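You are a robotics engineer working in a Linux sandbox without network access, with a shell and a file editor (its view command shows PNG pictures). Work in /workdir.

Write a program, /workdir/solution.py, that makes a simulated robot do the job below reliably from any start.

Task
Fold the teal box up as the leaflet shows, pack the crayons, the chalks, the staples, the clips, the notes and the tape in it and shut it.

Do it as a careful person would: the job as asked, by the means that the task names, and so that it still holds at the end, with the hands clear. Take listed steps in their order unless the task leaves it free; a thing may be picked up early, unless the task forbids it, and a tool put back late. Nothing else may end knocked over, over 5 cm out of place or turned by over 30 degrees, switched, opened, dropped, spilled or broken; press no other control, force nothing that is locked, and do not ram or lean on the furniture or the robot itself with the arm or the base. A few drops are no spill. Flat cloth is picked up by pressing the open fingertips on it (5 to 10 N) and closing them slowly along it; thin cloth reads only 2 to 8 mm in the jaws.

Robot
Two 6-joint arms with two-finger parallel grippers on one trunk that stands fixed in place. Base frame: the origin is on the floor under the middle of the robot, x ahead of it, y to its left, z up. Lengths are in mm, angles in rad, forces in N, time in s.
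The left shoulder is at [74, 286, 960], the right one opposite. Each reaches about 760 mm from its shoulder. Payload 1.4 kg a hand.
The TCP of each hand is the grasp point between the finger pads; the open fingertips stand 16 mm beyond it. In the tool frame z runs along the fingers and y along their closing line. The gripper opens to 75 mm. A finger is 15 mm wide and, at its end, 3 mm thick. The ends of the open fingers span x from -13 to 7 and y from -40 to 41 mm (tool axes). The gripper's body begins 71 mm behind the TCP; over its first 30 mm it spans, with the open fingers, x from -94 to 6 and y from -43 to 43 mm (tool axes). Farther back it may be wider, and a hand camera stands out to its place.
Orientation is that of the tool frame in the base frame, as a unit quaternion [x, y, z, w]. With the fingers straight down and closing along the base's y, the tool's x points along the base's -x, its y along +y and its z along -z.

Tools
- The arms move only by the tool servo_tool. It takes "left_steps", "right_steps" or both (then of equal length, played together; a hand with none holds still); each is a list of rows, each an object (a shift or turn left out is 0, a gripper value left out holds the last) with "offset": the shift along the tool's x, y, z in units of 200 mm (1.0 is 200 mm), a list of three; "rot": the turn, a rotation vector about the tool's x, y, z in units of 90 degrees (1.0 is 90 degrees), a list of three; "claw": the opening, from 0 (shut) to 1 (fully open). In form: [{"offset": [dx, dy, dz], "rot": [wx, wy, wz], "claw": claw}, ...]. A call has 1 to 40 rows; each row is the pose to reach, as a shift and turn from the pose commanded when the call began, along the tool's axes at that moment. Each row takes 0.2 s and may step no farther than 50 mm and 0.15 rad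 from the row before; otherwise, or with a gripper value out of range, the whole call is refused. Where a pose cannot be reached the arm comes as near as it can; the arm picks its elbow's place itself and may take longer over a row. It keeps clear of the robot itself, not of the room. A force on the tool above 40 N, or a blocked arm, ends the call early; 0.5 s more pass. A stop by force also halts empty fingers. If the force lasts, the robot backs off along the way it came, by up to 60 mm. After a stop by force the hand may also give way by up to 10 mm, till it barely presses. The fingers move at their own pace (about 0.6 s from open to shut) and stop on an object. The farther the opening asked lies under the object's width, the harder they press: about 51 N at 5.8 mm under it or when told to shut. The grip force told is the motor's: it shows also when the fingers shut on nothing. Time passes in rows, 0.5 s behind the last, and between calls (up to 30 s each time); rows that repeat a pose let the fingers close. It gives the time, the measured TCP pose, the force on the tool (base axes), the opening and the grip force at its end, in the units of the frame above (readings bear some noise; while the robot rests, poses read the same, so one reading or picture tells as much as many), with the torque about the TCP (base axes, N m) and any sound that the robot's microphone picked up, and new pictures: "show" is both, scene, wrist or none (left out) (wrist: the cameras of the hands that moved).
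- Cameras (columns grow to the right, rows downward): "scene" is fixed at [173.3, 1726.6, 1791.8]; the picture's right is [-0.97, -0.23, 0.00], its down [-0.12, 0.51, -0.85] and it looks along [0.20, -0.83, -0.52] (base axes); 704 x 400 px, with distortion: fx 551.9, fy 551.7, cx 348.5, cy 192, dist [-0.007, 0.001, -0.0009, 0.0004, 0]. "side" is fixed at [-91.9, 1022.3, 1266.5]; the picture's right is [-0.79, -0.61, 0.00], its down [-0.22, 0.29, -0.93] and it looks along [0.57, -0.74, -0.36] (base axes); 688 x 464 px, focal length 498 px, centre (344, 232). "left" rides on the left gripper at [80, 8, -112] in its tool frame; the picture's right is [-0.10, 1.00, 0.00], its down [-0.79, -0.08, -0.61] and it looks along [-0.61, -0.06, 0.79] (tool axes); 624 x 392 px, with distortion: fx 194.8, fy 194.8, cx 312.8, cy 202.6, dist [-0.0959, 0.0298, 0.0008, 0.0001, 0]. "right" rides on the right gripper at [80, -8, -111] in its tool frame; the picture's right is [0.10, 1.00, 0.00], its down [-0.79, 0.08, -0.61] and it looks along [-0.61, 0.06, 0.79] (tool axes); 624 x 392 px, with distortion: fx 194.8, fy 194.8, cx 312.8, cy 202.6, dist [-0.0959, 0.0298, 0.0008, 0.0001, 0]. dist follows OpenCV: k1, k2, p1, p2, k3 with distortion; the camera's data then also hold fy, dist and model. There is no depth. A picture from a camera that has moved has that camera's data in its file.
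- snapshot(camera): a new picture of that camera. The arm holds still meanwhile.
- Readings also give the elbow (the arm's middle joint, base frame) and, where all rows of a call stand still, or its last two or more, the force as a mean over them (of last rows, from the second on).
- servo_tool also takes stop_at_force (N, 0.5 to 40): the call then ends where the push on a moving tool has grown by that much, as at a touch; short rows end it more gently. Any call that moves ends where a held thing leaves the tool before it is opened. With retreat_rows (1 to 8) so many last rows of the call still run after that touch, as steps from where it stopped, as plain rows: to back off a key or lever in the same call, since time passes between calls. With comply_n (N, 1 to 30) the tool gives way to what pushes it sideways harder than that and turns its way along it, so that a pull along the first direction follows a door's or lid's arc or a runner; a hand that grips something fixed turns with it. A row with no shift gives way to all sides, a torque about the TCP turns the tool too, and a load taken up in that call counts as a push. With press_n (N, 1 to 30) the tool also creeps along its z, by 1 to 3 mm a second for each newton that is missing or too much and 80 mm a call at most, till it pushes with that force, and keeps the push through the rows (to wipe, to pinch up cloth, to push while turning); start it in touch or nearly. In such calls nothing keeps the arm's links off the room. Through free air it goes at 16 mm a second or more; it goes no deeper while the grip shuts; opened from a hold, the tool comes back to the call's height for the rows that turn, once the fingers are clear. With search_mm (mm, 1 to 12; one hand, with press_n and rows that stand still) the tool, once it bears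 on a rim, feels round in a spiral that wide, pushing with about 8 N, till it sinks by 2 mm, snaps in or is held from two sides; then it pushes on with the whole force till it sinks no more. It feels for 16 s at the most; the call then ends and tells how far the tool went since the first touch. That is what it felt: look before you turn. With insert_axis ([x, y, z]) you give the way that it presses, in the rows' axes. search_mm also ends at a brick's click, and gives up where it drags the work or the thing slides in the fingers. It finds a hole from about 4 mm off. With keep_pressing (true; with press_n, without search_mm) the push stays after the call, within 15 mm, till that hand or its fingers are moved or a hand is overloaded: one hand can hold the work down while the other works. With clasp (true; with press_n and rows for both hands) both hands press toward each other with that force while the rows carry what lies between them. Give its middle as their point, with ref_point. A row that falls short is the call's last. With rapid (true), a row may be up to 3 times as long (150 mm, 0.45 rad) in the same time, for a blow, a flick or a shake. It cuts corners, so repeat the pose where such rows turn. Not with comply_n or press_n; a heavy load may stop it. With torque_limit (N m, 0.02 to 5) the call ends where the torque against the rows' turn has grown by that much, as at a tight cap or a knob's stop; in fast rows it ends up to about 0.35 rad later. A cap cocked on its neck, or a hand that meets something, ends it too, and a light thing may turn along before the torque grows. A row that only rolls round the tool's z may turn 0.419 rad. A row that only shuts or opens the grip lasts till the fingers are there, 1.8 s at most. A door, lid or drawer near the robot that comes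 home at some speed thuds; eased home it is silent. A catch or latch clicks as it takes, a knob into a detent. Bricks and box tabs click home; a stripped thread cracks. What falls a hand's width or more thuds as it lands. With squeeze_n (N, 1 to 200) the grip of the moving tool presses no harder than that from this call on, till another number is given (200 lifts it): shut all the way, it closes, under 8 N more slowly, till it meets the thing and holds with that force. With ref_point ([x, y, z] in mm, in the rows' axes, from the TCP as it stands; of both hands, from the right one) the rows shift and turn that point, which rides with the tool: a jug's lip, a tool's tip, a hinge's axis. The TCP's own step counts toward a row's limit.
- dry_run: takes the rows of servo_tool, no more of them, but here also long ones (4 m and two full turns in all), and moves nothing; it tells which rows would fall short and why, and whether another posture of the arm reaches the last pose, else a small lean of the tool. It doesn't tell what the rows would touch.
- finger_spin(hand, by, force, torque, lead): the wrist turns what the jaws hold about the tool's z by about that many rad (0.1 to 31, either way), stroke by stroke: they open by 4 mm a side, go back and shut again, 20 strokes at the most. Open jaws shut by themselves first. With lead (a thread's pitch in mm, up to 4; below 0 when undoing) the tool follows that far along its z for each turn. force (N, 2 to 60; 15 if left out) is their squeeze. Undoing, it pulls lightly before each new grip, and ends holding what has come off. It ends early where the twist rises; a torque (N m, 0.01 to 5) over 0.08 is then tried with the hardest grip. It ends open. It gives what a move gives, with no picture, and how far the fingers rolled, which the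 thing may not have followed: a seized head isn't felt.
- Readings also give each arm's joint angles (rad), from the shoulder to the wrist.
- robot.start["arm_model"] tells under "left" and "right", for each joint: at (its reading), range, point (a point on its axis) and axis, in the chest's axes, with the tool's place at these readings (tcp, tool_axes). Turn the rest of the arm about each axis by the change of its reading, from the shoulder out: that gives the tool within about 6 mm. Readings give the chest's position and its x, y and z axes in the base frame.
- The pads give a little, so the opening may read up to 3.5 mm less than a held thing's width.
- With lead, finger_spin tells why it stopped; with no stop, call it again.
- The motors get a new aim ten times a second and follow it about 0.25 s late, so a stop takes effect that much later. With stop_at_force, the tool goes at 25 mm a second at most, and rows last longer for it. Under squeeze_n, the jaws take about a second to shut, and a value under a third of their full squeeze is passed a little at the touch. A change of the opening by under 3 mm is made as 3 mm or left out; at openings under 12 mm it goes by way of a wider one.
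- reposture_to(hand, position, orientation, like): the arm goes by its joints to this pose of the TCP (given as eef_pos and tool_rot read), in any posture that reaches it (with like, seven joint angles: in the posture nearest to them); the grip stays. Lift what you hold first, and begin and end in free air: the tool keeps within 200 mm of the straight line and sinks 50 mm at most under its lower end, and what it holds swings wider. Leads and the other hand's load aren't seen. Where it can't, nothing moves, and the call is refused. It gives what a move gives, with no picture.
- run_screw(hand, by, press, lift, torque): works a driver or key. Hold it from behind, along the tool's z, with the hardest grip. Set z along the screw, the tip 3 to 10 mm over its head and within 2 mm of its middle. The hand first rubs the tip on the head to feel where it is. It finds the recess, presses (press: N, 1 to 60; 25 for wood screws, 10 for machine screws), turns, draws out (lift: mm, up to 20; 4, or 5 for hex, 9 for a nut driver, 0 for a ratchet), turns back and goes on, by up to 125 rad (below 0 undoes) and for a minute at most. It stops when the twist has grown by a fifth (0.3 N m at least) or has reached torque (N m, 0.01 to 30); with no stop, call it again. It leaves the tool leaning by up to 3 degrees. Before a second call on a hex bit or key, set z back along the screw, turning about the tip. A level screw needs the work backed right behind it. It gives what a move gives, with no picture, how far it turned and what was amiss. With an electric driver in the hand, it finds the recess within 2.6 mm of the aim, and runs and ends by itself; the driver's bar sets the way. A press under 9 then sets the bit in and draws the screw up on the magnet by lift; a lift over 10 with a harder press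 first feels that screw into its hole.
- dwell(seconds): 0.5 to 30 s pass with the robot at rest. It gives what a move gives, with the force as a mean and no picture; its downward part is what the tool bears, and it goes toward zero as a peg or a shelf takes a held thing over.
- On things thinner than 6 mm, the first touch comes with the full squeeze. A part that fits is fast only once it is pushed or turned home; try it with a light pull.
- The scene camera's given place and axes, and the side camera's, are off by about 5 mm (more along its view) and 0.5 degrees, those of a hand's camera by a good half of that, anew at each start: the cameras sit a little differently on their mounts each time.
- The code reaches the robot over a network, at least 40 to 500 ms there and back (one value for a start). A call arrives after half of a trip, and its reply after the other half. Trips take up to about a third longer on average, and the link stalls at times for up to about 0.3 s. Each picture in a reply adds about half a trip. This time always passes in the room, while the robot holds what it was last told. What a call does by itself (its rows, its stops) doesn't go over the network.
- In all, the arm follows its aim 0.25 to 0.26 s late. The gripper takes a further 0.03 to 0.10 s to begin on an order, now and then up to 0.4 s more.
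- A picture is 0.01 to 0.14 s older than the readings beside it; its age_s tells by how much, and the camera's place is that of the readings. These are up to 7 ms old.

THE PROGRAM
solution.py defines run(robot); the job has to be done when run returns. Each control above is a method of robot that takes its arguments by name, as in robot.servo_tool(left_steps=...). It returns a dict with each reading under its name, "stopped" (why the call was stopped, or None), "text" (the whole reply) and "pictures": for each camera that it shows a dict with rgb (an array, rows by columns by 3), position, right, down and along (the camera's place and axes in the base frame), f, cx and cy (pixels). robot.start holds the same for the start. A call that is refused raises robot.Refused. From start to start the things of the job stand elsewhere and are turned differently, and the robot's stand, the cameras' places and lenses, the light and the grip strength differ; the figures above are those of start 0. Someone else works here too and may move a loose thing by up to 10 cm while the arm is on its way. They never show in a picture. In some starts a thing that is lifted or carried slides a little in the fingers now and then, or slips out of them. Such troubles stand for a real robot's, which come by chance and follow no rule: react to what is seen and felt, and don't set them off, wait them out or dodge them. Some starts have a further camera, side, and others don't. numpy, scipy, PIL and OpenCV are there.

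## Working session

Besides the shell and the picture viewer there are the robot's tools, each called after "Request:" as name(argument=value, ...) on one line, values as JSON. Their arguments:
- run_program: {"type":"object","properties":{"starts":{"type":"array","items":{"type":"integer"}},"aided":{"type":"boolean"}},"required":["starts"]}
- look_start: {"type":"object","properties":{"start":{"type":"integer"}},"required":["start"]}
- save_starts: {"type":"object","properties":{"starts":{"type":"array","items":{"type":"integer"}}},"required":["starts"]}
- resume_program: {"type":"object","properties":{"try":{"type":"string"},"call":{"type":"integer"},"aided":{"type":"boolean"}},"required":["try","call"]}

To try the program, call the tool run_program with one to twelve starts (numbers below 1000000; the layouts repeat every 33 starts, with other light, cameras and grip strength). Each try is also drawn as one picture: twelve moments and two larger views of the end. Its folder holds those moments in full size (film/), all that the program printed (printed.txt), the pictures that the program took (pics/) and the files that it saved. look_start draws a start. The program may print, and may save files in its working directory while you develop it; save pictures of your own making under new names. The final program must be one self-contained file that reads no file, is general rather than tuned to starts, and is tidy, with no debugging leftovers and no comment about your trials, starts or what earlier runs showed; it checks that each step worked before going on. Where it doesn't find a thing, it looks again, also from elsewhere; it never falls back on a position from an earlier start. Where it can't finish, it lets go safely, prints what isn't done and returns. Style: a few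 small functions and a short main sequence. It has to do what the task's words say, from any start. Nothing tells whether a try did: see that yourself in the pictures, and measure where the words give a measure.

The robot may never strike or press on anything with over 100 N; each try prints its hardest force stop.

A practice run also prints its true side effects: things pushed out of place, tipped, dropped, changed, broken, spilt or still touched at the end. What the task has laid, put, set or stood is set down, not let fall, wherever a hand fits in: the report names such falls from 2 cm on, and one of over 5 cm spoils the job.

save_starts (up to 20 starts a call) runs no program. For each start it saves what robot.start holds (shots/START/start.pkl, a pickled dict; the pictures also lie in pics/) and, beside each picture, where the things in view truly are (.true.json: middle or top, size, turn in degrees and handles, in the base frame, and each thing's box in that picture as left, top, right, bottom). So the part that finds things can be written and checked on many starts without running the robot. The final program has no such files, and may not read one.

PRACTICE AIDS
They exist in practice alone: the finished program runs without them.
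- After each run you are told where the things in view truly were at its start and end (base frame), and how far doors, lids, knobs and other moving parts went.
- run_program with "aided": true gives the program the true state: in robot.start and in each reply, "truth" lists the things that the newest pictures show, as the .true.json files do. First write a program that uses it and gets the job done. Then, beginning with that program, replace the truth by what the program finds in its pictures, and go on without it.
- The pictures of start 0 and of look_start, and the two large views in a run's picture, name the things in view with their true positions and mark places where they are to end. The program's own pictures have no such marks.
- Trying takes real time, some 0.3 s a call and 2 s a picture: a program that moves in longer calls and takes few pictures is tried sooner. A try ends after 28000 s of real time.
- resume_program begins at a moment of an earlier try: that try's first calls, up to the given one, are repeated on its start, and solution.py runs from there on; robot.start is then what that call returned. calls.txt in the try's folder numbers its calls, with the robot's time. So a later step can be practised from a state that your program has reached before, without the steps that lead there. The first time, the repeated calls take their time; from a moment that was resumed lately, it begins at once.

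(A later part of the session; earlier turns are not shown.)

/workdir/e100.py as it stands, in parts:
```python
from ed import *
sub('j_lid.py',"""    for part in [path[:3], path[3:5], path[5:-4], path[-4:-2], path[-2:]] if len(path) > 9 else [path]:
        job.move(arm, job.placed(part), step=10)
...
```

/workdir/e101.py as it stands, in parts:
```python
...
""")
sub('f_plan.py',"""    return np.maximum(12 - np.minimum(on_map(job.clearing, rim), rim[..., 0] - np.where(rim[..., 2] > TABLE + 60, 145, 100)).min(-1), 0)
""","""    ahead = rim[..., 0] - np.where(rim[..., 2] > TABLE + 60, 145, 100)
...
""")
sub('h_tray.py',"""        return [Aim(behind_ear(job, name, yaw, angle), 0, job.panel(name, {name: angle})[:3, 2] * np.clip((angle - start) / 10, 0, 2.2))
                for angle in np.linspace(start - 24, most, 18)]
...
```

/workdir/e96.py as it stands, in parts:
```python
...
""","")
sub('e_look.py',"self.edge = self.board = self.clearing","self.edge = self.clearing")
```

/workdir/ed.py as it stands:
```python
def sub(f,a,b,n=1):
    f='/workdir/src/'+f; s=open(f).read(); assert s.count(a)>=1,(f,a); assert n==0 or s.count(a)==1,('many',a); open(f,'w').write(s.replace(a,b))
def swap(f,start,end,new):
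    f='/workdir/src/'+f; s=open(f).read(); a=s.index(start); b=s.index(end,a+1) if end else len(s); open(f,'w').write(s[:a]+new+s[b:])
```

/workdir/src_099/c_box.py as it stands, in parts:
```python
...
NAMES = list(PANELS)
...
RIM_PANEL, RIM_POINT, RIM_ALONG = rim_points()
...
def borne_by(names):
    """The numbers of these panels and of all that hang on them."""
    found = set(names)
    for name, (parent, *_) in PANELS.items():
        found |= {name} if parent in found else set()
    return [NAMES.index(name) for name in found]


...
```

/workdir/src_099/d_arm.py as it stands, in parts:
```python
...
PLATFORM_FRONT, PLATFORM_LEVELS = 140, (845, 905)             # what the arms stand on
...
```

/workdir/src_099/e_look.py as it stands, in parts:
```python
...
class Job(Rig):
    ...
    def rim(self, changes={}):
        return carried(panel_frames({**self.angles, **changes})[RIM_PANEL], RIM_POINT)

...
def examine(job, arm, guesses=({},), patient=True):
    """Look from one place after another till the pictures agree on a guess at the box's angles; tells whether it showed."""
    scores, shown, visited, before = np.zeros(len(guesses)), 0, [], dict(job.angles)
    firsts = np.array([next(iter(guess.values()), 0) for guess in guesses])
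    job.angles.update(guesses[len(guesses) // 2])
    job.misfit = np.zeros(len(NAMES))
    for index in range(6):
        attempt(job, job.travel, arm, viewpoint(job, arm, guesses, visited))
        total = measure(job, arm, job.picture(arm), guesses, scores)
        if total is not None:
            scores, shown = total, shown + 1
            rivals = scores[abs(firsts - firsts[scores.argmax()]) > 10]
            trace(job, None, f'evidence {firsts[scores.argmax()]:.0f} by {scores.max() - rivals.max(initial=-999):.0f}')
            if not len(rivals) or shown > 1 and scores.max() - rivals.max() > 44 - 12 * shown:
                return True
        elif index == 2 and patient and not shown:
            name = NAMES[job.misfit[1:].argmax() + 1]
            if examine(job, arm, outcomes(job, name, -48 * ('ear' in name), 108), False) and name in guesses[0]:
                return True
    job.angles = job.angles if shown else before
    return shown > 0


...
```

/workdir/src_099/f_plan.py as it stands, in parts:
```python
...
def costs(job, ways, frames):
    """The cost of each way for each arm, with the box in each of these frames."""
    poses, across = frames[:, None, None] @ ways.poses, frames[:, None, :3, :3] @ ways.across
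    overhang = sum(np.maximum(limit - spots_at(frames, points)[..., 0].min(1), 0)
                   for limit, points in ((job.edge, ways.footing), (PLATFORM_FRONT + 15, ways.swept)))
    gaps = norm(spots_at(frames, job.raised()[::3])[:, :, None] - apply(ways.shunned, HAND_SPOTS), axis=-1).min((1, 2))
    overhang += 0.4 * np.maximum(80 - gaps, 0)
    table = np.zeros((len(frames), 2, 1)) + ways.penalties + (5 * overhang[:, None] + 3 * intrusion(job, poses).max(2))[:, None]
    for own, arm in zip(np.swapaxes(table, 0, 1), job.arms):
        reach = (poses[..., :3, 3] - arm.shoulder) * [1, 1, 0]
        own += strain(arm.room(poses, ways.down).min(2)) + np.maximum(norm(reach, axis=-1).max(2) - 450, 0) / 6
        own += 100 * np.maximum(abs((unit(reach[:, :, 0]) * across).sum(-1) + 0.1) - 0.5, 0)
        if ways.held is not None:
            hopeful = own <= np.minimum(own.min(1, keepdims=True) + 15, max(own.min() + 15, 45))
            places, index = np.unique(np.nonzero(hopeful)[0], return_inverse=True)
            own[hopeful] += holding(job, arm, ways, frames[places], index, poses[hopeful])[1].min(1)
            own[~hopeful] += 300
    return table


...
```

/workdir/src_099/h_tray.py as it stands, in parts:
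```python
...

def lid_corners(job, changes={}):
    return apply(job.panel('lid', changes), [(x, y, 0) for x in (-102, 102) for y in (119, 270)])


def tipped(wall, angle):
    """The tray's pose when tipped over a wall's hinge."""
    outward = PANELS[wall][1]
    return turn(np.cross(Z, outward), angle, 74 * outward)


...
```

View /workdir/v/a.png

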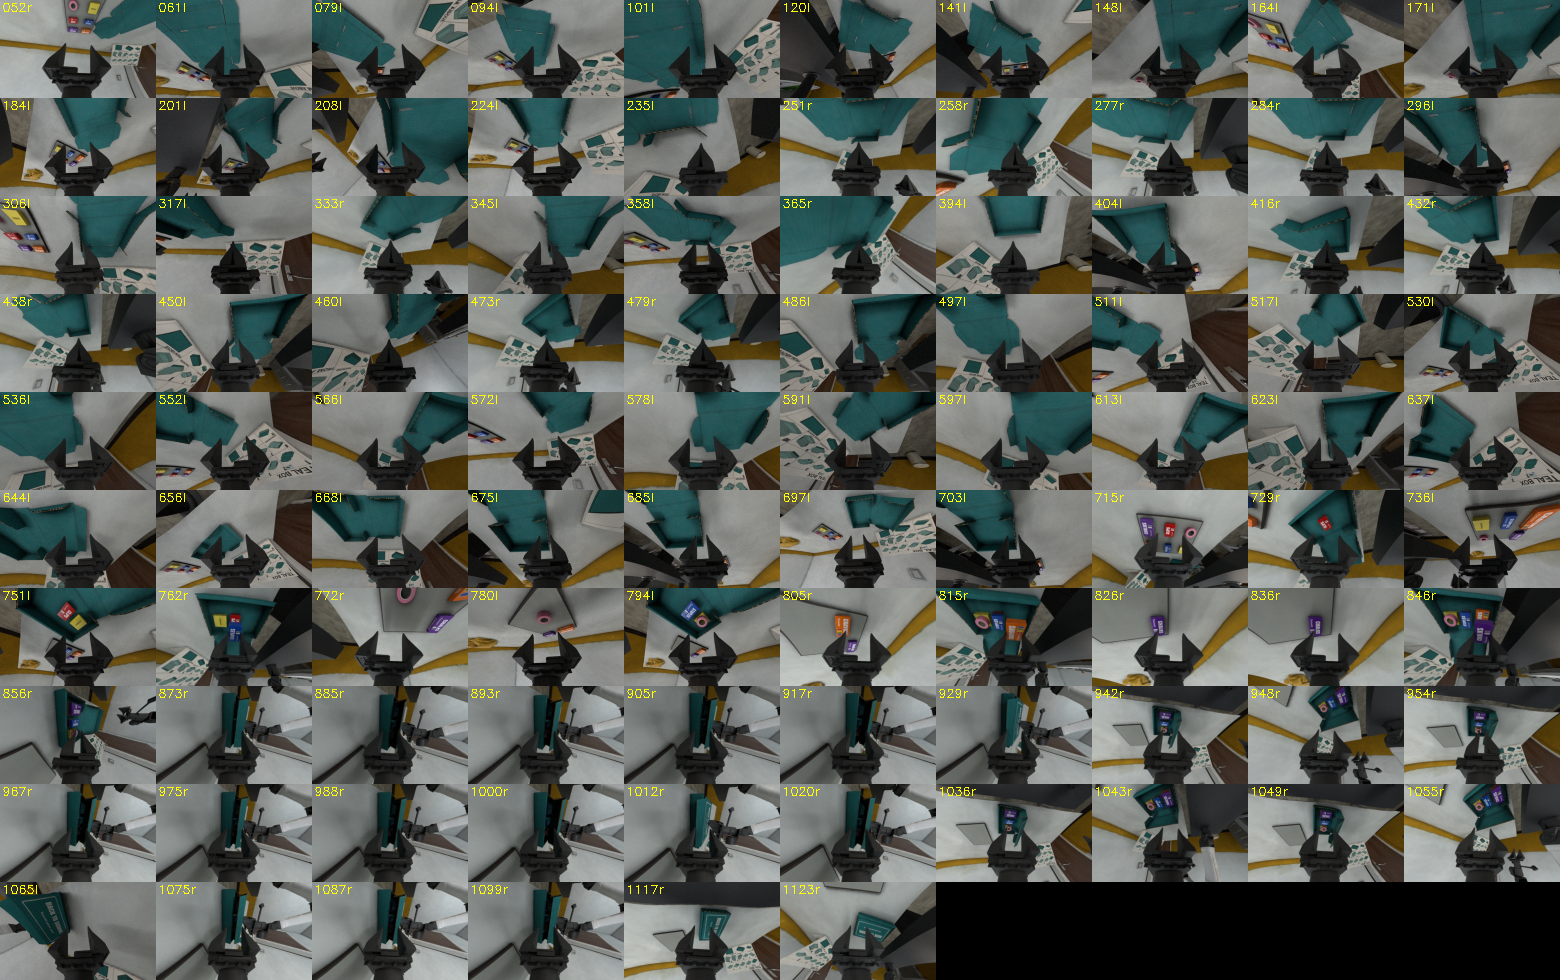

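```bash
cd /workdir; export OMP_NUM_THREADS=1 OPENBLAS_NUM_THREADS=1; cat > e102.py <<'E'
from ed import *
swap('h_tray.py','def lid_corners(','def tipped(','''def lid_rim(job, changes={}):
    return job.rim(changes)[np.isin(RIM_PANEL, borne_by(['lid']))][::4]


''')
sub('h_tray.py','lid_corners(','lid_rim(')
sub('j_lid.py','lid_corners(','lid_rim(')
sub('f_plan.py','(PLATFORM_FRONT + 15, ways.swept)','(PLATFORM_FRONT + 30, ways.swept)')
sub('e_look.py',"""            name = NAMES[job.misfit[1:].argmax() + 1]
""","""            name = max(NAMES[1:], key=lambda name: job.misfit[borne_by([name])].sum())
""")
E
PYTHONPATH=. python3 e102.py; python3 mk.py; for d in runs/096_start*; do echo $d; grep -E "^[0-9]+ (edge|tuck)" $d/log.txt | sed -E 's/ +/ /g' | cut -c1-175 | head -7; done | head -70
```

```text
runs/096_start10
881 edge 73 dark 0.07 share 0.19 r [ 12.3 -105.7 62.7] F [ 0.8 0.6 -0.2] o 45.1 bw:91 lid:71 lf:67 wt:90 fw:89 iw:89 lbe:95 rbe:96 box 368,66,741 0 t0
886 edge 69 dark 0.09 share 0.21 r [ 20.4 -109.3 64.3] F [-1.9 1.2 1.5] o 45.1 bw:91 lid:67 lf:67 wt:90 fw:89 iw:89 lbe:95 rbe:96 box 368,66,741 0 t0
888 tuck [-2.8 1.1 -1. ] [65. 46.] r [ 10.9 -78.5 44.5] F [-1.3 -1.7 0.5] o 52.8 wt:90 lf:70 bw:91 fw:89 iw:89 lid:67 lbe:94 rfe:90 box 368,66,741 0 t0
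890 tuck [-2.5 4.3 -3.5] [65. 52.] r [ 10.6 -59.4 36.9] F [-1.5 -6. 1.4] o 52.8 wt:90 fw:89 iw:89 lf:114 bw:91 lid:66 rfe:90 lfe:90 box 368,65,741 0 t0
892 tuck [-2. 3.8 -7. ] [74. 49.] r [ 11.4 -60.4 22. ] F [-1.1 -5.5 1.5] o 44.8 wt:90 fw:89 iw:89 lf:115 bw:91 lid:73 rfe:90 lfe:90 box 368,65,741 0 t0
894 tuck [-2. 4.9 -7.5] [80. 49.] r [ 11.5 -61.4 17.5] F [-0.6 -4.4 -1.3] o 44.4 fw:89 wt:90 iw:89 lf:121 bw:91 lid:78 rfe:90 lfe:90 box 368,65,741 0 t0
896 tuck [-1.9 0.1 -1.9] [88. 48.] r [ 12.6 -88.1 29.2] F [ 1.5 0.9 -1.9] o 45.1 wt:90 bw:90 fw:89 lf:92 iw:89 lid:87 lbe:92 rfe:90 box 368,64,741 0 t0
runs/096_start11
899 edge 72 dark 0.07 share 0.26 r [ -2.3 -114.3 72.1] F [-0.7 0.4 -0.2] o 45.4 bw:91 lf:70 lid:71 wt:90 fw:89 iw:90 lbe:95 rbe:94 box 364,61,741 4 t0
904 edge 68 dark 0.06 share 0.25 r [ -5.4 -117.4 72.6] F [ 2. 1.2 -1.6] o 45.4 bw:91 lid:66 lf:70 wt:90 fw:89 iw:90 lbe:95 rbe:94 box 364,61,741 4 t0
906 tuck [-4.6 1.4 -2.2] [62. 50.] r [ -7.4 -84. 57.4] F [-0.7 -0.6 0.4] o 53.4 wt:90 bw:91 lf:70 fw:89 iw:90 lid:66 lfe:90 lbe:95 box 364,61,741 4 t0
908 tuck [-6.6 4.9 -5.2] [63. 60.] r [ -9.5 -65.5 49.4] F [-0.6 -4.9 1.4] o 53.4 wt:90 fw:89 iw:90 lf:115 bw:91 lid:65 lfe:90 rfe:90 box 364,60,741 4 t0
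910 tuck [-0.2 5.6 -9. ] [69. 59.] r [ -3. -65.2 32. ] F [-0.1 -6.2 0.6] o 45.4 wt:89 fw:89 iw:90 lf:115 bw:91 lid:72 rfe:90 lfe:90 box 364,61,741 4 t0
912 tuck [-0.5 5.6 -6.4] [75. 58.] r [ -3.3 -67.2 30.5] F [-1.6 -3.2 -1.1] o 45.1 wt:89 fw:89 iw:90 lf:121 bw:91 lid:78 lfe:90 rfe:90 box 364,61,741 4 t0
914 tuck [3.6 0.2 0. ] [85. 55.] r [ 0.8 -94.7 43. ] F [ 0.9 -0.1 -1.7] o 45.4 bw:89 wt:89 fw:89 iw:90 lf:88 lid:92 lbe:95 rbe:94 box 364,61,741 4 t0
runs/096_start13
801 edge 73 dark 0.05 share 0.26 r [ -1.9 -113.7 72.8] F [ 1.6 0.9 -2.2] o 45.1 bw:91 lf:68 wt:90 lid:72 fw:89 iw:89 lbe:96 rbe:96 box 346,120,741 -5 t0
806 edge 68 dark 0.07 share 0.25 r [ -8.8 -115.7 73.6] F [ 1.8 -0.1 -1.3] o 45.1 bw:91 lf:68 lid:67 wt:90 fw:89 iw:89 lbe:96 rbe:96 box 346,120,741 -5 t0
808 tuck [ 1.2 -0.3 -1.1] [60. 53.] r [ -6. -83.6 57.1] F [-1.2 -3.9 0.3] o 52.9 wt:90 bw:91 lf:83 fw:89 iw:89 lid:67 lbe:93 rfe:90 box 346,120,741 -5 t0
810 tuck [ 3.8 1.1 -6.1] [60. 65.] r [ -3.1 -67.1 47.2] F [ 0.2 -9.3 1.6] o 53.1 wt:90 fw:89 iw:89 bw:88 lf:113 lid:68 rfe:90 lfe:90 box 346,121,741 -5 t0
812 tuck [ 4.5 2.3 -6.3] [64. 63.] r [ -2.4 -66.4 33.1] F [ -2.5 -10.3 5.3] o 44.9 wt:90 fw:89 iw:89 bw:91 lf:110 lid:70 rfe:90 lfe:90 box 347,123,741 -4 t0
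814 tuck [ 4.7 3.4 -3.7] [66. 61.] r [ -2.2 -67.4 31.6] F [-5.5 -9.9 6.6] o 43.9 fw:89 wt:90 iw:89 bw:91 lf:109 lid:71 rfe:90 lfe:90 box 347,122,741 -4 t0
816 tuck [ 3.4 -2.1 -7.9] [68. 63.] r [ -4. -94.8 33.5] F [ 1.8 0.1 -3.6] o 44.7 fw:89 wt:90 iw:89 bw:91 lf:72 lid:73 rfe:90 lbe:95 box 345,119,741 -5 t0
runs/096_start14
1154 edge 72 dark 0.05 share 0.26 r [ -5.5 -110.8 65.7] F [ 1.9 1.1 -0.8] o 45.5 bw:91 lf:68 lid:71 wt:92 fw:89 iw:87 lbe:98 rbe:98 box 330,38,741 -7 t0
1159 edge 69 dark 0.06 share 0.28 r [ -8.7 -114. 66.7] F [ 0.5 1.1 -1.6] o 45.5 bw:91 lid:68 lf:68 wt:92 fw:89 iw:87 lbe:98 rbe:98 box 330,38,741 -7 t0
1161 tuck [ 0.9 0.8 -0.3] [63. 45.] r [ -4.4 -80.9 49. ] F [-0.9 -1.6 1.1] o 53.5 wt:92 lf:73 bw:91 fw:89 iw:87 lid:68 rfe:90 lbe:97 box 330,38,741 -7 t0
1163 tuck [ 2.8 3. -2.6] [65. 55.] r [ -2.4 -63.3 41.4] F [-1. -8.3 0.7] o 53.4 wt:92 fw:89 iw:87 lf:116 bw:89 lid:70 rfe:90 lbe:95 box 330,39,741 -7 t0
1165 tuck [ 4.1 3.9 -5.4] [70. 54.] r [ -1.2 -63.1 27.5] F [-0.5 -5.9 0.2] o 45.3 wt:92 fw:89 iw:87 lf:116 bw:91 lid:74 rfe:90 lfe:90 box 331,40,741 -7 t0
1167 tuck [ 3.8 5. -5.2] [75. 52.] r [ -1.5 -64.1 23.8] F [-1.5 -3.5 -0.8] o 45.1 wt:92 fw:89 iw:87 lf:122 bw:91 lid:79 rfe:90 lfe:90 box 331,40,741 -7 t0
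1169 tuck [-2.2 -1.4 -1.4] [88. 50.] r [ -7.8 -92.2 34. ] F [-0.5 0. -0.9] o 45.4 bw:90 wt:92 fw:89 iw:88 lf:88 lid:92 lbe:95 rbe:96 box 331,40,741 -7 t0
runs/096_start16
runs/096_start18
720 edge 74 dark 0.11 share 0.26 r [ -0.6 -112.9 74.1] F [ 0.4 -0. 0.7] o 45.1 bw:91 lf:68 wt:85 lid:72 fw:89 iw:94 rbe:105 lbe:105 box 339,24,741 2 t0
725 edge 68 dark 0.07 share 0.23 r [ 1.6 -119.9 71.8] F [-2.3 0.6 0.4] o 45.1 bw:91 lf:68 wt:85 lid:67 fw:89 iw:94 rbe:100 lbe:100 box 339,23,741 2 t0
727 tuck [-3.8 0.4 -1.2] [58. 48.] r [ -4.4 -89.7 57.1] F [-0.1 -1.3 1.7] o 53.2 wt:85 bw:91 lf:71 fw:89 iw:94 lid:67 rbe:99 lbe:97 box 339,23,741 2 t0
729 tuck [-5.7 3.4 -4.8] [58. 62.] r [ -6. -71.7 48.5] F [ 0.2 -6.3 2.5] o 53.2 wt:85 fw:89 iw:94 lf:105 bw:85 lid:72 lfe:90 rfe:90 box 339,24,741 2 t0
731 tuck [-1.9 4.2 -6.2] [66. 58.] r [ -2.2 -71.5 33.5] F [-1.1 -3.6 0.9] o 45.1 wt:85 fw:89 iw:94 bw:87 lf:109 lid:78 rfe:90 lfe:90 box 339,25,741 2 t0
733 tuck [-1.8 3.7 -6.6] [73. 56.] r [ -2.1 -74. 29.1] F [-0.4 -4.8 -1. ] o 44.8 fw:89 wt:85 iw:94 lf:111 bw:87 lid:86 rfe:90 lfe:90 box 339,25,741 2 t0
735 tuck [ 0.6 0.6 -0.6] [81. 52.] r [ -0.1 -99.1 41.1] F [-1.1 1.6 -0.9] o 45.1 bw:88 wt:85 fw:89 iw:94 lf:85 lid:95 rbe:89 rfe:90 box 339,27,741 2 t0
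runs/096_start19
815 edge 72 dark 0.07 share 0.18 r [ -1.9 -101.2 64.9] F [ 1.6 0.3 -0.8] o 44.6 bw:91 lid:71 lf:70 wt:86 fw:89 iw:93 lbe:97 rbe:98 box 348,81,741 0 t0
820 edge 70 dark 0.06 share 0.23 r [ -3.9 -104.2 67.2] F [ 2.4 0.7 -1.2] o 44.6 bw:91 lid:68 lf:70 wt:86 fw:89 iw:93 lbe:97 rbe:98 box 348,81,741 0 t0
822 tuck [-2.9 0.1 -1.2] [63. 44.] r [ -4.7 -71.3 44.9] F [-1.5 -2.1 0.8] o 52.6 wt:86 fw:89 lf:79 bw:91 iw:93 lid:68 rfe:90 lbe:96 box 348,81,741 0 t0
824 tuck [ 3.7 2.2 -4.7] [65. 48.] r [ 2.4 -54.2 36.6] F [ 0.3 -8.9 1.6] o 52.6 wt:86 fw:89 iw:93 lf:118 bw:91 lid:68 rfe:90 lfe:90 box 348,80,741 1 t0
826 tuck [ 2.9 1.7 -7.4] [70. 48.] r [ 1.8 -55.1 26.3] F [-2.2 -8. 2.7] o 44.6 wt:86 fw:89 iw:93 lf:114 bw:91 lid:72 rfe:90 lfe:90 box 348,80,741 1 t0
828 tuck [ 2.8 2.8 -4.5] [76. 47.] r [ 1.6 -56.1 25.2] F [-2.8 -4.4 0.7] o 44.5 wt:86 fw:89 iw:93 lf:121 bw:91 lid:78 rfe:90 lfe:90 box 348,80,741 1 t0
830 tuck [-2.2 0.1 -1.3] [83. 46.] r [ -4. -80.6 34.3] F [ 1.1 1.4 -2.3] o 44.6 wt:86 fw:89 bw:91 lf:95 iw:93 lid:84 lbe:96 lfe:90 box 348,79,741 1 t0
runs/096_start21
926 edge 69 dark 0.07 share 0.29 r [ 3.6 -111.2 68.1] F [ 0.7 -0.9 0.1] o 45.2 bw:91 lid:68 lf:64 wt:82 fw:89 iw:97 lbe:97 rbe:98 box 326,58,741 6 t0
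928 tuck [-3.9 0.2 -1.2] [68. 49.] r [ -2.1 -80.8 50.8] F [-0.1 -0.8 2.3] o 53.1 wt:82 lf:65 bw:91 fw:89 iw:97 lid:68 lfe:90 lbe:97 box 326,58,741 6 t0
930 tuck [-8.1 3.1 -6.9] [68. 54.] r [ -6.2 -61.2 40.1] F [-0. -5.3 -0.1] o 53.1 wt:82 fw:89 iw:97 lf:118 bw:91 lid:68 lfe:90 lbe:95 box 326,57,741 6 t0
932 tuck [ -4.5 3.4 -12. ] [76. 52.] r [ -2.4 -61.3 22.6] F [-2.2 -7.1 -0.4] o 44.9 fw:89 iw:97 wt:82 lf:117 bw:91 lid:77 lfe:90 rfe:90 box 326,58,741 5 t0
934 tuck [ -3.2 3.7 -10. ] [81. 53.] r [ -1.1 -63. 20.6] F [-1.8 -4.1 -1.2] o 44.9 fw:89 iw:97 wt:82 lf:121 bw:91 lid:80 lfe:90 rfe:90 box 327,57,741 5 t0
936 tuck [ 0.2 -0.8 -1.5] [89. 53.] r [ 2.2 -89.5 35.2] F [-0.8 0.1 -0.7] o 45.2 wt:82 bw:91 fw:89 iw:97 lf:92 lid:89 lbe:95 lfe:90 box 327,56,741 5 t0
940 edge 59 dark 0.78 share 0.35 r [ 3.6 -110.7 70. ] F [-0.1 0. -0.4] o 45.2 bw:91 lid:89 wt:82 fw:89 lf:91 iw:97 lbe:95 rbe:98 box 327,56,741 5 t0
runs/096_start59
892 edge 72 dark 0.06 share 0.24 r [ 2.6 -115.6 69.1] F [ 3.4 0.3 -0.2] o 44.8 bw:91 lf:67 lid:70 wt:89 fw:89 iw:90 rbe:99 lbe:99 box 397,252,741 12 t0
897 edge 68 dark 0.07 share 0.27 r [ 6.2 -118.4 73. ] F [-1.8 0.2 -0. ] o 44.8 bw:91 lf:67 lid:66 wt:89 fw:89 iw:90 rbe:99 lbe:99 box 397,251,741 12 t0
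899 tuck [-2.2 4.6 0.5] [62. 50.] r [ -0. -84.4 56.7] F [-4.2 -2.8 1.4] o 52.7 wt:89 lf:69 bw:91 fw:89 iw:90 lid:66 rbe:98 rfe:90 box 397,251,741 12 t0
901 tuck [ -5.2 7.4 -12.7] [63. 60.] r [ -3.2 -66.5 38.1] F [-4.9 -8. 1.2] o 52.9 wt:89 fw:89 iw:90 bw:90 lf:117 lid:66 rfe:90 lfe:90 box 397,251,741 12 t0
903 tuck [-1.6 -0.9 -5.4] [64. 59.] r [ 1.1 -122.3 33.7] F [ 0.2 1. -1.4] o 44.8 bw:91 lid:66 wt:88 fw:89 iw:91 lf:69 rbe:97 lbe:95 box 397,252,741 12 t0
908 edge 67 dark 0.10 share 0.29 r [ 0.4 -122.3 68.4] F [ 2.6 0.9 -0.9] o 44.8 bw:90 lid:66 lf:69 wt:88 fw:89 iw:91 rbe:97 lbe:94 box 397,252,741 12 t0
910 tuck [-3. 5. 1.7] [61. 56.] r [ -4.6 -82.3 61.5] F [-1.4 -1. 1.1] o 52.7 wt:88 lf:69 bw:90 lid:66 fw:89 iw:91 rbe:97 lbe:94 box 397,252,741 12 t0
runs/096_start6
867 edge 63 dark 0.08 share 0.20 r [ 7.7 -104.4 61.5] F [ 2.4 0.6 -1.7] o 44.9 lid:62 bw:91 wt:89 lf:71 fw:89 iw:90 lbe:99 rbe:100 box 339,101,741 1 t0
872 edge 65 dark 0.08 share 0.20 r [ 5.2 -105.5 62.3] F [ 2.4 0. -0.8] o 44.9 lid:63 bw:91 lf:71 wt:89 fw:89 iw:90 lbe:99 rbe:100 box 339,100,741 1 t0
874 tuck [ 0.7 0.4 -0. ] [66. 54.] r [ 6.6 -69.7 53.6] F [-1.2 -1. 1.8] o 52.8 wt:89 lf:78 lid:63 bw:91 fw:89 iw:90 lbe:99 rfe:90 box 339,100,741 1 t0
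876 tuck [ 3.6 0.6 -4.9] [66. 56.] r [ 9.6 -56.9 43.8] F [-1.8 -8. 0.3] o 52.8 wt:89 fw:90 lf:114 iw:90 lid:63 bw:91 rfe:90 lbe:99 box 339,100,741 1 t0
```

```bash
cd /workdir && ls && cat src/j_lid.py
```

```text
__pycache__
b1.pkl
b1.py
b1a.py
b2.py
bench.py
cache.py
cal1.pkl
cal1.py
cal2.py
cases
cases.py
col.py
cs.py
dbg.py
dg1.py
dg2.py
dry1.py
dry2.py
dry3.pkl
dry3.py
dry4.pkl
dry4.py
dry5.pkl
dry5.py
dry6.py
dry7.py
dry8.py
dry_all.pkl
dv.py
e100.py
e101.py
e102.py
e94.py
e95.py
e96.py
e97.py
e98.py
e99.py
ed.py
el.py
ends.py
ex_ear.py
feas.py
fin.py
final.py
final_099.py
harness.py
kin.py
kin0.py
kp.py
lay.py
lay2.py
lg.py
ll.sh
mis.py
mk.py
mock.py
mockall.py
mont.py
off.py
outl.pkl
outl.py
pic.py
pics
plan.py
pm.py
pm2.py
rl.py
rl2.py
runs
sh.py
shots
sm.py
sol.py
solution.py
src
src_083
src_085
src_086
src_087
src_089
src_093
src_094
src_095
src_096
src_097
src_099
src_old
st1.py
start0
t1.py
t2.py
t3.py
t4.py
t5.py
t_bias.py
t_bias2.py
t_edge.py
t_nudge.py
t_nudge2.py
t_pack.py
t_pack2.py
t_pl.py
t_pl2.py
t_route.py
t_tuck.py
tc.py
tmap.py
up.py
v
wrong.py
xl.py
# ---------------------------------------------------------------- the lid

# One hand is hooked over the lid's hinge: its leading fingertip lies on the lid, the other behind the back wall.
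AJAR, BENT, HOOK_LEAN, LID_HINGE = 67, 22, 33, np.array([0, 74, 46.3])
# The angles of the back wall and the lid, the fingertip's reach from the lid's hinge, and its push forward and down.
RISING = [(60, 4, 82, 2, -0.3), (75, 6, 68, 3.2, 2), (88, 8, 54, 4.4, 4), (90, 15, 52, 5.5, 4)]


def on_lid(job, hand, wall, lid, reach, forward=0, down=0):
    """The aim at which the hook touches the lid at these angles; while the lid leans back, the finger meets its edge."""
    hand = turn(X, 0.85 * max(lid - AJAR, 0)) @ hand
    span, frame = hand[:3, 1] * np.sign(hand[1, 1]), job.panel('lid', {'back wall': wall, 'lid': lid})
    slope = max(np.arctan2(-hand[:3, 2] @ frame[:3, 2], -hand[:3, 2] @ frame[:3, 1]) + 0.2, 0)
    tip = apply(frame, [0, 253 - (134 - reach) * np.cos(slope), (reach - 134) * np.sin(slope)])
    tip += hand[:3, 2] / hand[2, 2] * max(6 - tip[2], 0)
    gap = min((reach * cos_sin(max(lid, AJAR))[1] + 5) / span[1], JAWS) * np.interp(wall, (45, 75), (0, 1))
    return Aim(shift(*tip + span * gap / 2) @ hand, gap, (0, -forward, -down))


def lid_path(job, hand):
    """The aims that bring the back wall up and start the lid on its way over.

    The finger must not slide down the edge of a lid that lies flat, or that buckles.  A lid that is bent already is
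    pushed low down, or the wall stays behind.
    """
    wall, lid = job.angles['back wall'], job.angles['lid']
    if lid > BENT:
        end = on_lid(job, hand, 90, AJAR - 6, 52, 5.5, 2)
        return [Aim(shift(0, 125, 0) @ end.pose, end.gap), end]
    reach = np.interp(wall, (12, 22), (106, 84))
    arc = [(angle, lid, min(reach + (angle - wall) / 4, 108), 0.5, -1) for angle in np.arange(wall, 50, 7)]
    rising = [(row[0], max(row[1], lid), *row[2:]) for row in RISING if row[0] > wall + 5 or row[0] == 90]
    return [on_lid(job, hand, *row) for row in [(wall - 8, lid, reach), *arc, *rising]]


def felt_lid(job, arm):
    """The lid's angle and the hook's reach, going by where the leading fingertip is."""
    _, y, z = min((apply(job.local(arm), side * Y * arm.opening / 2) - LID_HINGE for side in (1, -1)), key=lambda tip: tip[1])
    return heading([z, -y]) + 1.5, np.hypot(y, z)


def at_front(jaws, y, z, back=0, down=0, gap=45):
    """The aim with the upper fingertip at a point before the box, the lower one 17 mm farther out."""
    up = jaws[:3, 1] * np.sign(jaws[2, 1])
    return Aim(shift(*[0, y, z] - up * gap / 2) @ pose(jaws[:3, :3]), gap, (0, back, -down))


def lid_ways(job):
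    """Hooks for one hand; the other first holds the front wall in its jaws and then pushes the tuck."""
    hands = [turn(Y, tilt) @ pointing((0, 0, 0), -90, HOOK_LEAN, roll) for tilt in (-15, 0, 15) for roll in (-90, 90)]
    poses = np.array([[on_lid(job, hand, *row).pose for row in ((25, 0, 82), (75, 6, 68), (90, 90, 52), (90, AJAR, 52))]
                      for hand in hands])
    fronts = [[at_front(pointing((0, 0, 0), 90, lean, roll) @ turn(Y, tilt), y, z, gap=gap).pose
               for y, z, lean, gap in ((-71, 48, 58, 15), (-105, 95, 68, 45), (-59, 56, 68, 45))]
              for tilt in (-20, -10, 0, 10, 20) for roll in (-90, 90)]
    return Ways(hands, poses, 60 * abs(poses[:, 0, 0, 2]) ** 2, floor_points([-60, 50]), 12, held=np.array(fronts),
                walls=job.raised(FLAP, {'back wall': 90, 'lid': 55})[::2], swept=lid_rim(job))


def lower_lid(job, arm, hand, grip):
    """Bring the lid over till it is nearly ajar while the other hand holds the front wall; gives the hook's aims."""
    def hook(lid, forward, down):
        return job.placed([on_lid(job, hand, 90, lid, reach, forward, down)])

    holder, path, reach = job.other(arm), lid_path(job, hand), 52
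    press(job, holder, grip, 15, 14)
    leaving = job.aims([grip, shift(0, -8, 5) @ grip, shift(0, -40, 8) @ grip])
    job.move(holder, [Aim(None, None, job.frame[:3, :3] @ [0, 6, -15])], step=3)
    job.travel(arm, job.frame @ path[0].pose @ shift(0, 0, -60), path[0].gap)
    measure(job, arm, job.picture(arm))
    for index in range(0, len(path), 2):
        job.move(arm, job.placed(path[index:index + 2]), step=10)
        trace(job, arm, f'rise {((arm.tip() - arm.goal)[:3, 3] @ job.frame[:3, :3]).round()}')
    if job.angles['lid'] > BENT:
        job.move(arm, hook(AJAR - 8, 2.4, 2.5), step=4)
    else:
        for down in (6.5, 9, 11):
            if felt_lid(job, arm)[1] > 60:
                job.move(arm, hook(15, 5.5, down), step=5)
        reach = np.clip(felt_lid(job, arm)[1], 44, 64)
        job.move(arm, [hook(lid, *np.multiply(310 / reach, cos_sin(lid)))[0] for lid in np.linspace(23, AJAR - 5, 5)], step=8)
    trace(job, arm, f'hook {np.round(felt_lid(job, arm))} {(arm.tip() - arm.goal)[:3, 3] @ job.frame[:3, :3]}')
    if felt_lid(job, arm)[1] > 72:
        raise Stopped
    job.move(holder, leaving, step=15)
    return hook


def see_tuck(job, arm, frame):
    """The box's frame as this arm sees it, and the lid's angle by the dark line under the tuck; none shows once it is in."""
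    def along(image, spots):
        pixels = view.project(apply(inv(view.pose) @ frame, spots[:, None] + np.outer(range(-80, 81, 5), X)))
        return np.ma.masked_where(sample(view.clear, pixels, 0) == 0, sample(image, pixels))

    view, angles = job.picture(arm), {**job.angles, 'back wall': 90, 'lid': AJAR}
    frame, _, _, share = fit_box(view, frame, angles, {}, (16, 8, 4), (inv(frame) @ arm.tip())[:3, 3], 0.3, ['lid'])
    if share < 0.1:
        raise Stopped
    wall, lids = np.array([(0, -75.5, z) for z in range(14, 62)]), np.arange(45, 84)
    green, teal = along(view.rgb[..., 1], wall), np.percentile(along(view.tint, wall).compressed(), 70)
    edges = np.array([apply(job.panel('tuck', {'back wall': 90, 'lid': lid}), [0, 294, 0]) for lid in lids])
    above, below = (along(view.tint, edges + step * Z).clip(0, teal) for step in (2, -2))
    lid = lids[(above - below).mean(1).argmax()]
    darkest = np.ma.median(green.min(0) / np.ma.median(green, 0))
    trace(job, arm, f'edge {lid} dark {darkest:.2f} share {share:.2f}')
    return frame, lid if darkest < 0.62 else None


def push_tuck(job, arm, hook, jaws, frame, lid):
    """Bend the tuck in with the other hand's upper fingertip and lower it behind the front wall; tells whether it gave."""
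    def both(fronts, *hooked):
        aims = placed(frame, [at_front(jaws, *row) for row in fronts])
        job.play({pusher: pusher.line(aims, 3), **({arm: arm.line(hook(*hooked), 2.5)} if hooked else {})})
        trace(job, pusher, f'tuck {(pusher.tip() - pusher.goal)[:3, 3] @ frame[:3, :3]} {np.round(felt_lid(job, arm))}')
        return ((pusher.tip() - pusher.goal)[:3, 3] @ frame[:3, :3])[1:]

    pusher, felt = job.other(arm), felt_lid(job, arm)[0]
    _, y, z = apply(job.panel('tuck', {'back wall': 90, 'lid': lid}), [0, 280, 0])
    both([(y - 10, z + 3, 0, 0, 53), (y, z, 2, 0.5, 53)])
    back, up = both([((y - 56) / 2, z - 2.5, 6, 1.5, 53), (-56, z - 5, 10, 2, 53)], felt, 5.5, 1.5)
    if back > -9 and -8 < up < 9:
        back, up = both([(-58, 60, 11, 3)], felt + 76 - lid, 8, 8)
        if back > -9 and up < 9:
            both([(-60, 56, 9, 1)], felt + 81 - lid, 7, 11)
            both([(-63, 57, 3), (-82, 62)], felt + 83 - lid, 4, 10)
            return True
    _, _, height = apply(inv(frame) @ pusher.tip(), Y * np.sign(jaws[2, 1]) * 22.5)
    both([(-70, height, 3), (-105, height)], felt, 2, 3)
    return False


def tuck_in(job, arm, hook, jaws, frame):
    """Set the lid just ajar by eye and push the tuck in, till it is seen to be in; tells whether it is."""
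    pusher, aimed, pushed = job.other(arm), AJAR - 6, False
    for _ in range(12):
        job.move(pusher, placed(frame, [at_front(jaws, -105, 95)]), step=15)
        frame, lid = see_tuck(job, pusher, frame)
        if lid is None and pushed:
            return True
        lid = lid or AJAR + 8
        if AJAR - 3 <= lid <= AJAR + 4:
            pushed = push_tuck(job, arm, hook, jaws, frame, lid)
            if pushed:
                continue
        aimed, pushed = np.clip(aimed + 0.8 * np.clip(AJAR - lid, -9, 9), 40, 76), False
        job.move(arm, hook(aimed, 2.4, 4.4), step=4)
    return False


def close_once(job):
    """Lower the lid and tuck it in; then press it home and keep it so while its creases settle."""
    arm, hand, (grip, jaws, _) = choose_pair(job, lid_ways(job))
    hover(job, job.other(arm), grip, 15)
    frame = job.frame
    hook = lower_lid(job, arm, hand, grip)
    inside = tuck_in(job, arm, hook, jaws, frame)
    job.move(job.other(arm), placed(frame, [at_front(jaws, -115, 95), at_front(jaws, -125, 130)]), step=15)
    if inside:
        job.move(arm, hook(88, 3, 22) + hook(94, 3, 22) * 4, step=3)
        job.wait(20)
        trace(job, arm, 'home')
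        job.angles.update({'back wall': 88, 'lid': 92, 'tuck': 90})
    job.move(arm, [Aim(), Aim(shift(0, 0, 8) @ arm.goal), Aim(shift(0, 25, 160) @ arm.goal)], step=10)


def press_lid(job):
    """Press a lid whose tuck is in down on its front part, and keep it so while its creases settle."""
    spots = np.array([pointing([0, -40, 48], yaw, pitch) for yaw in range(0, 360, 30) for pitch in (5, 20)])
    arm, spot = choose(job, Ways(spots, spots[:, None], 60 * (1 + spots[:, 2, 2]), floor_points([-60, 50]), down=14))
    hover(job, arm, spot, 0, 110)
    job.move(arm, job.aims([shift(0, 0, 40) @ spot]) + job.aims([shift(0, 0, 12) @ spot], down=3), step=5)
    press(job, arm, spot, 0, 14)
    job.wait(30)
    lift_off(job, arm)


def shut_lid(job):
    """Shut the lid, and see that it stays down."""
    def is_tucked():
        return job.angles['lid'] + job.angles['back wall'] > 150

    tucked = [{'lid': lid, 'back wall': 88, 'tuck': 90} for lid in (74, 80, 86, 92, 96)]
    sprung = [{'lid': lid, 'back wall': wall, 'tuck': min(job.angles['tuck'], 70) - 4}
              for lid in range(6, 61, 6) for wall in range(30, 73, 6)]
    for _ in range(6):
        if not is_tucked():
            arrange(job, [lid_ways(job)], 35)
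        attempt(job, press_lid if is_tucked() else close_once, job)
        job.wait(10)
        if not (is_tucked() and review(job, tucked, certain=False)):
            review(job, sprung + tucked)
        if job.angles['lid'] + job.angles['back wall'] > 172:
            return
    raise Failed('the lid would not stay shut')
```

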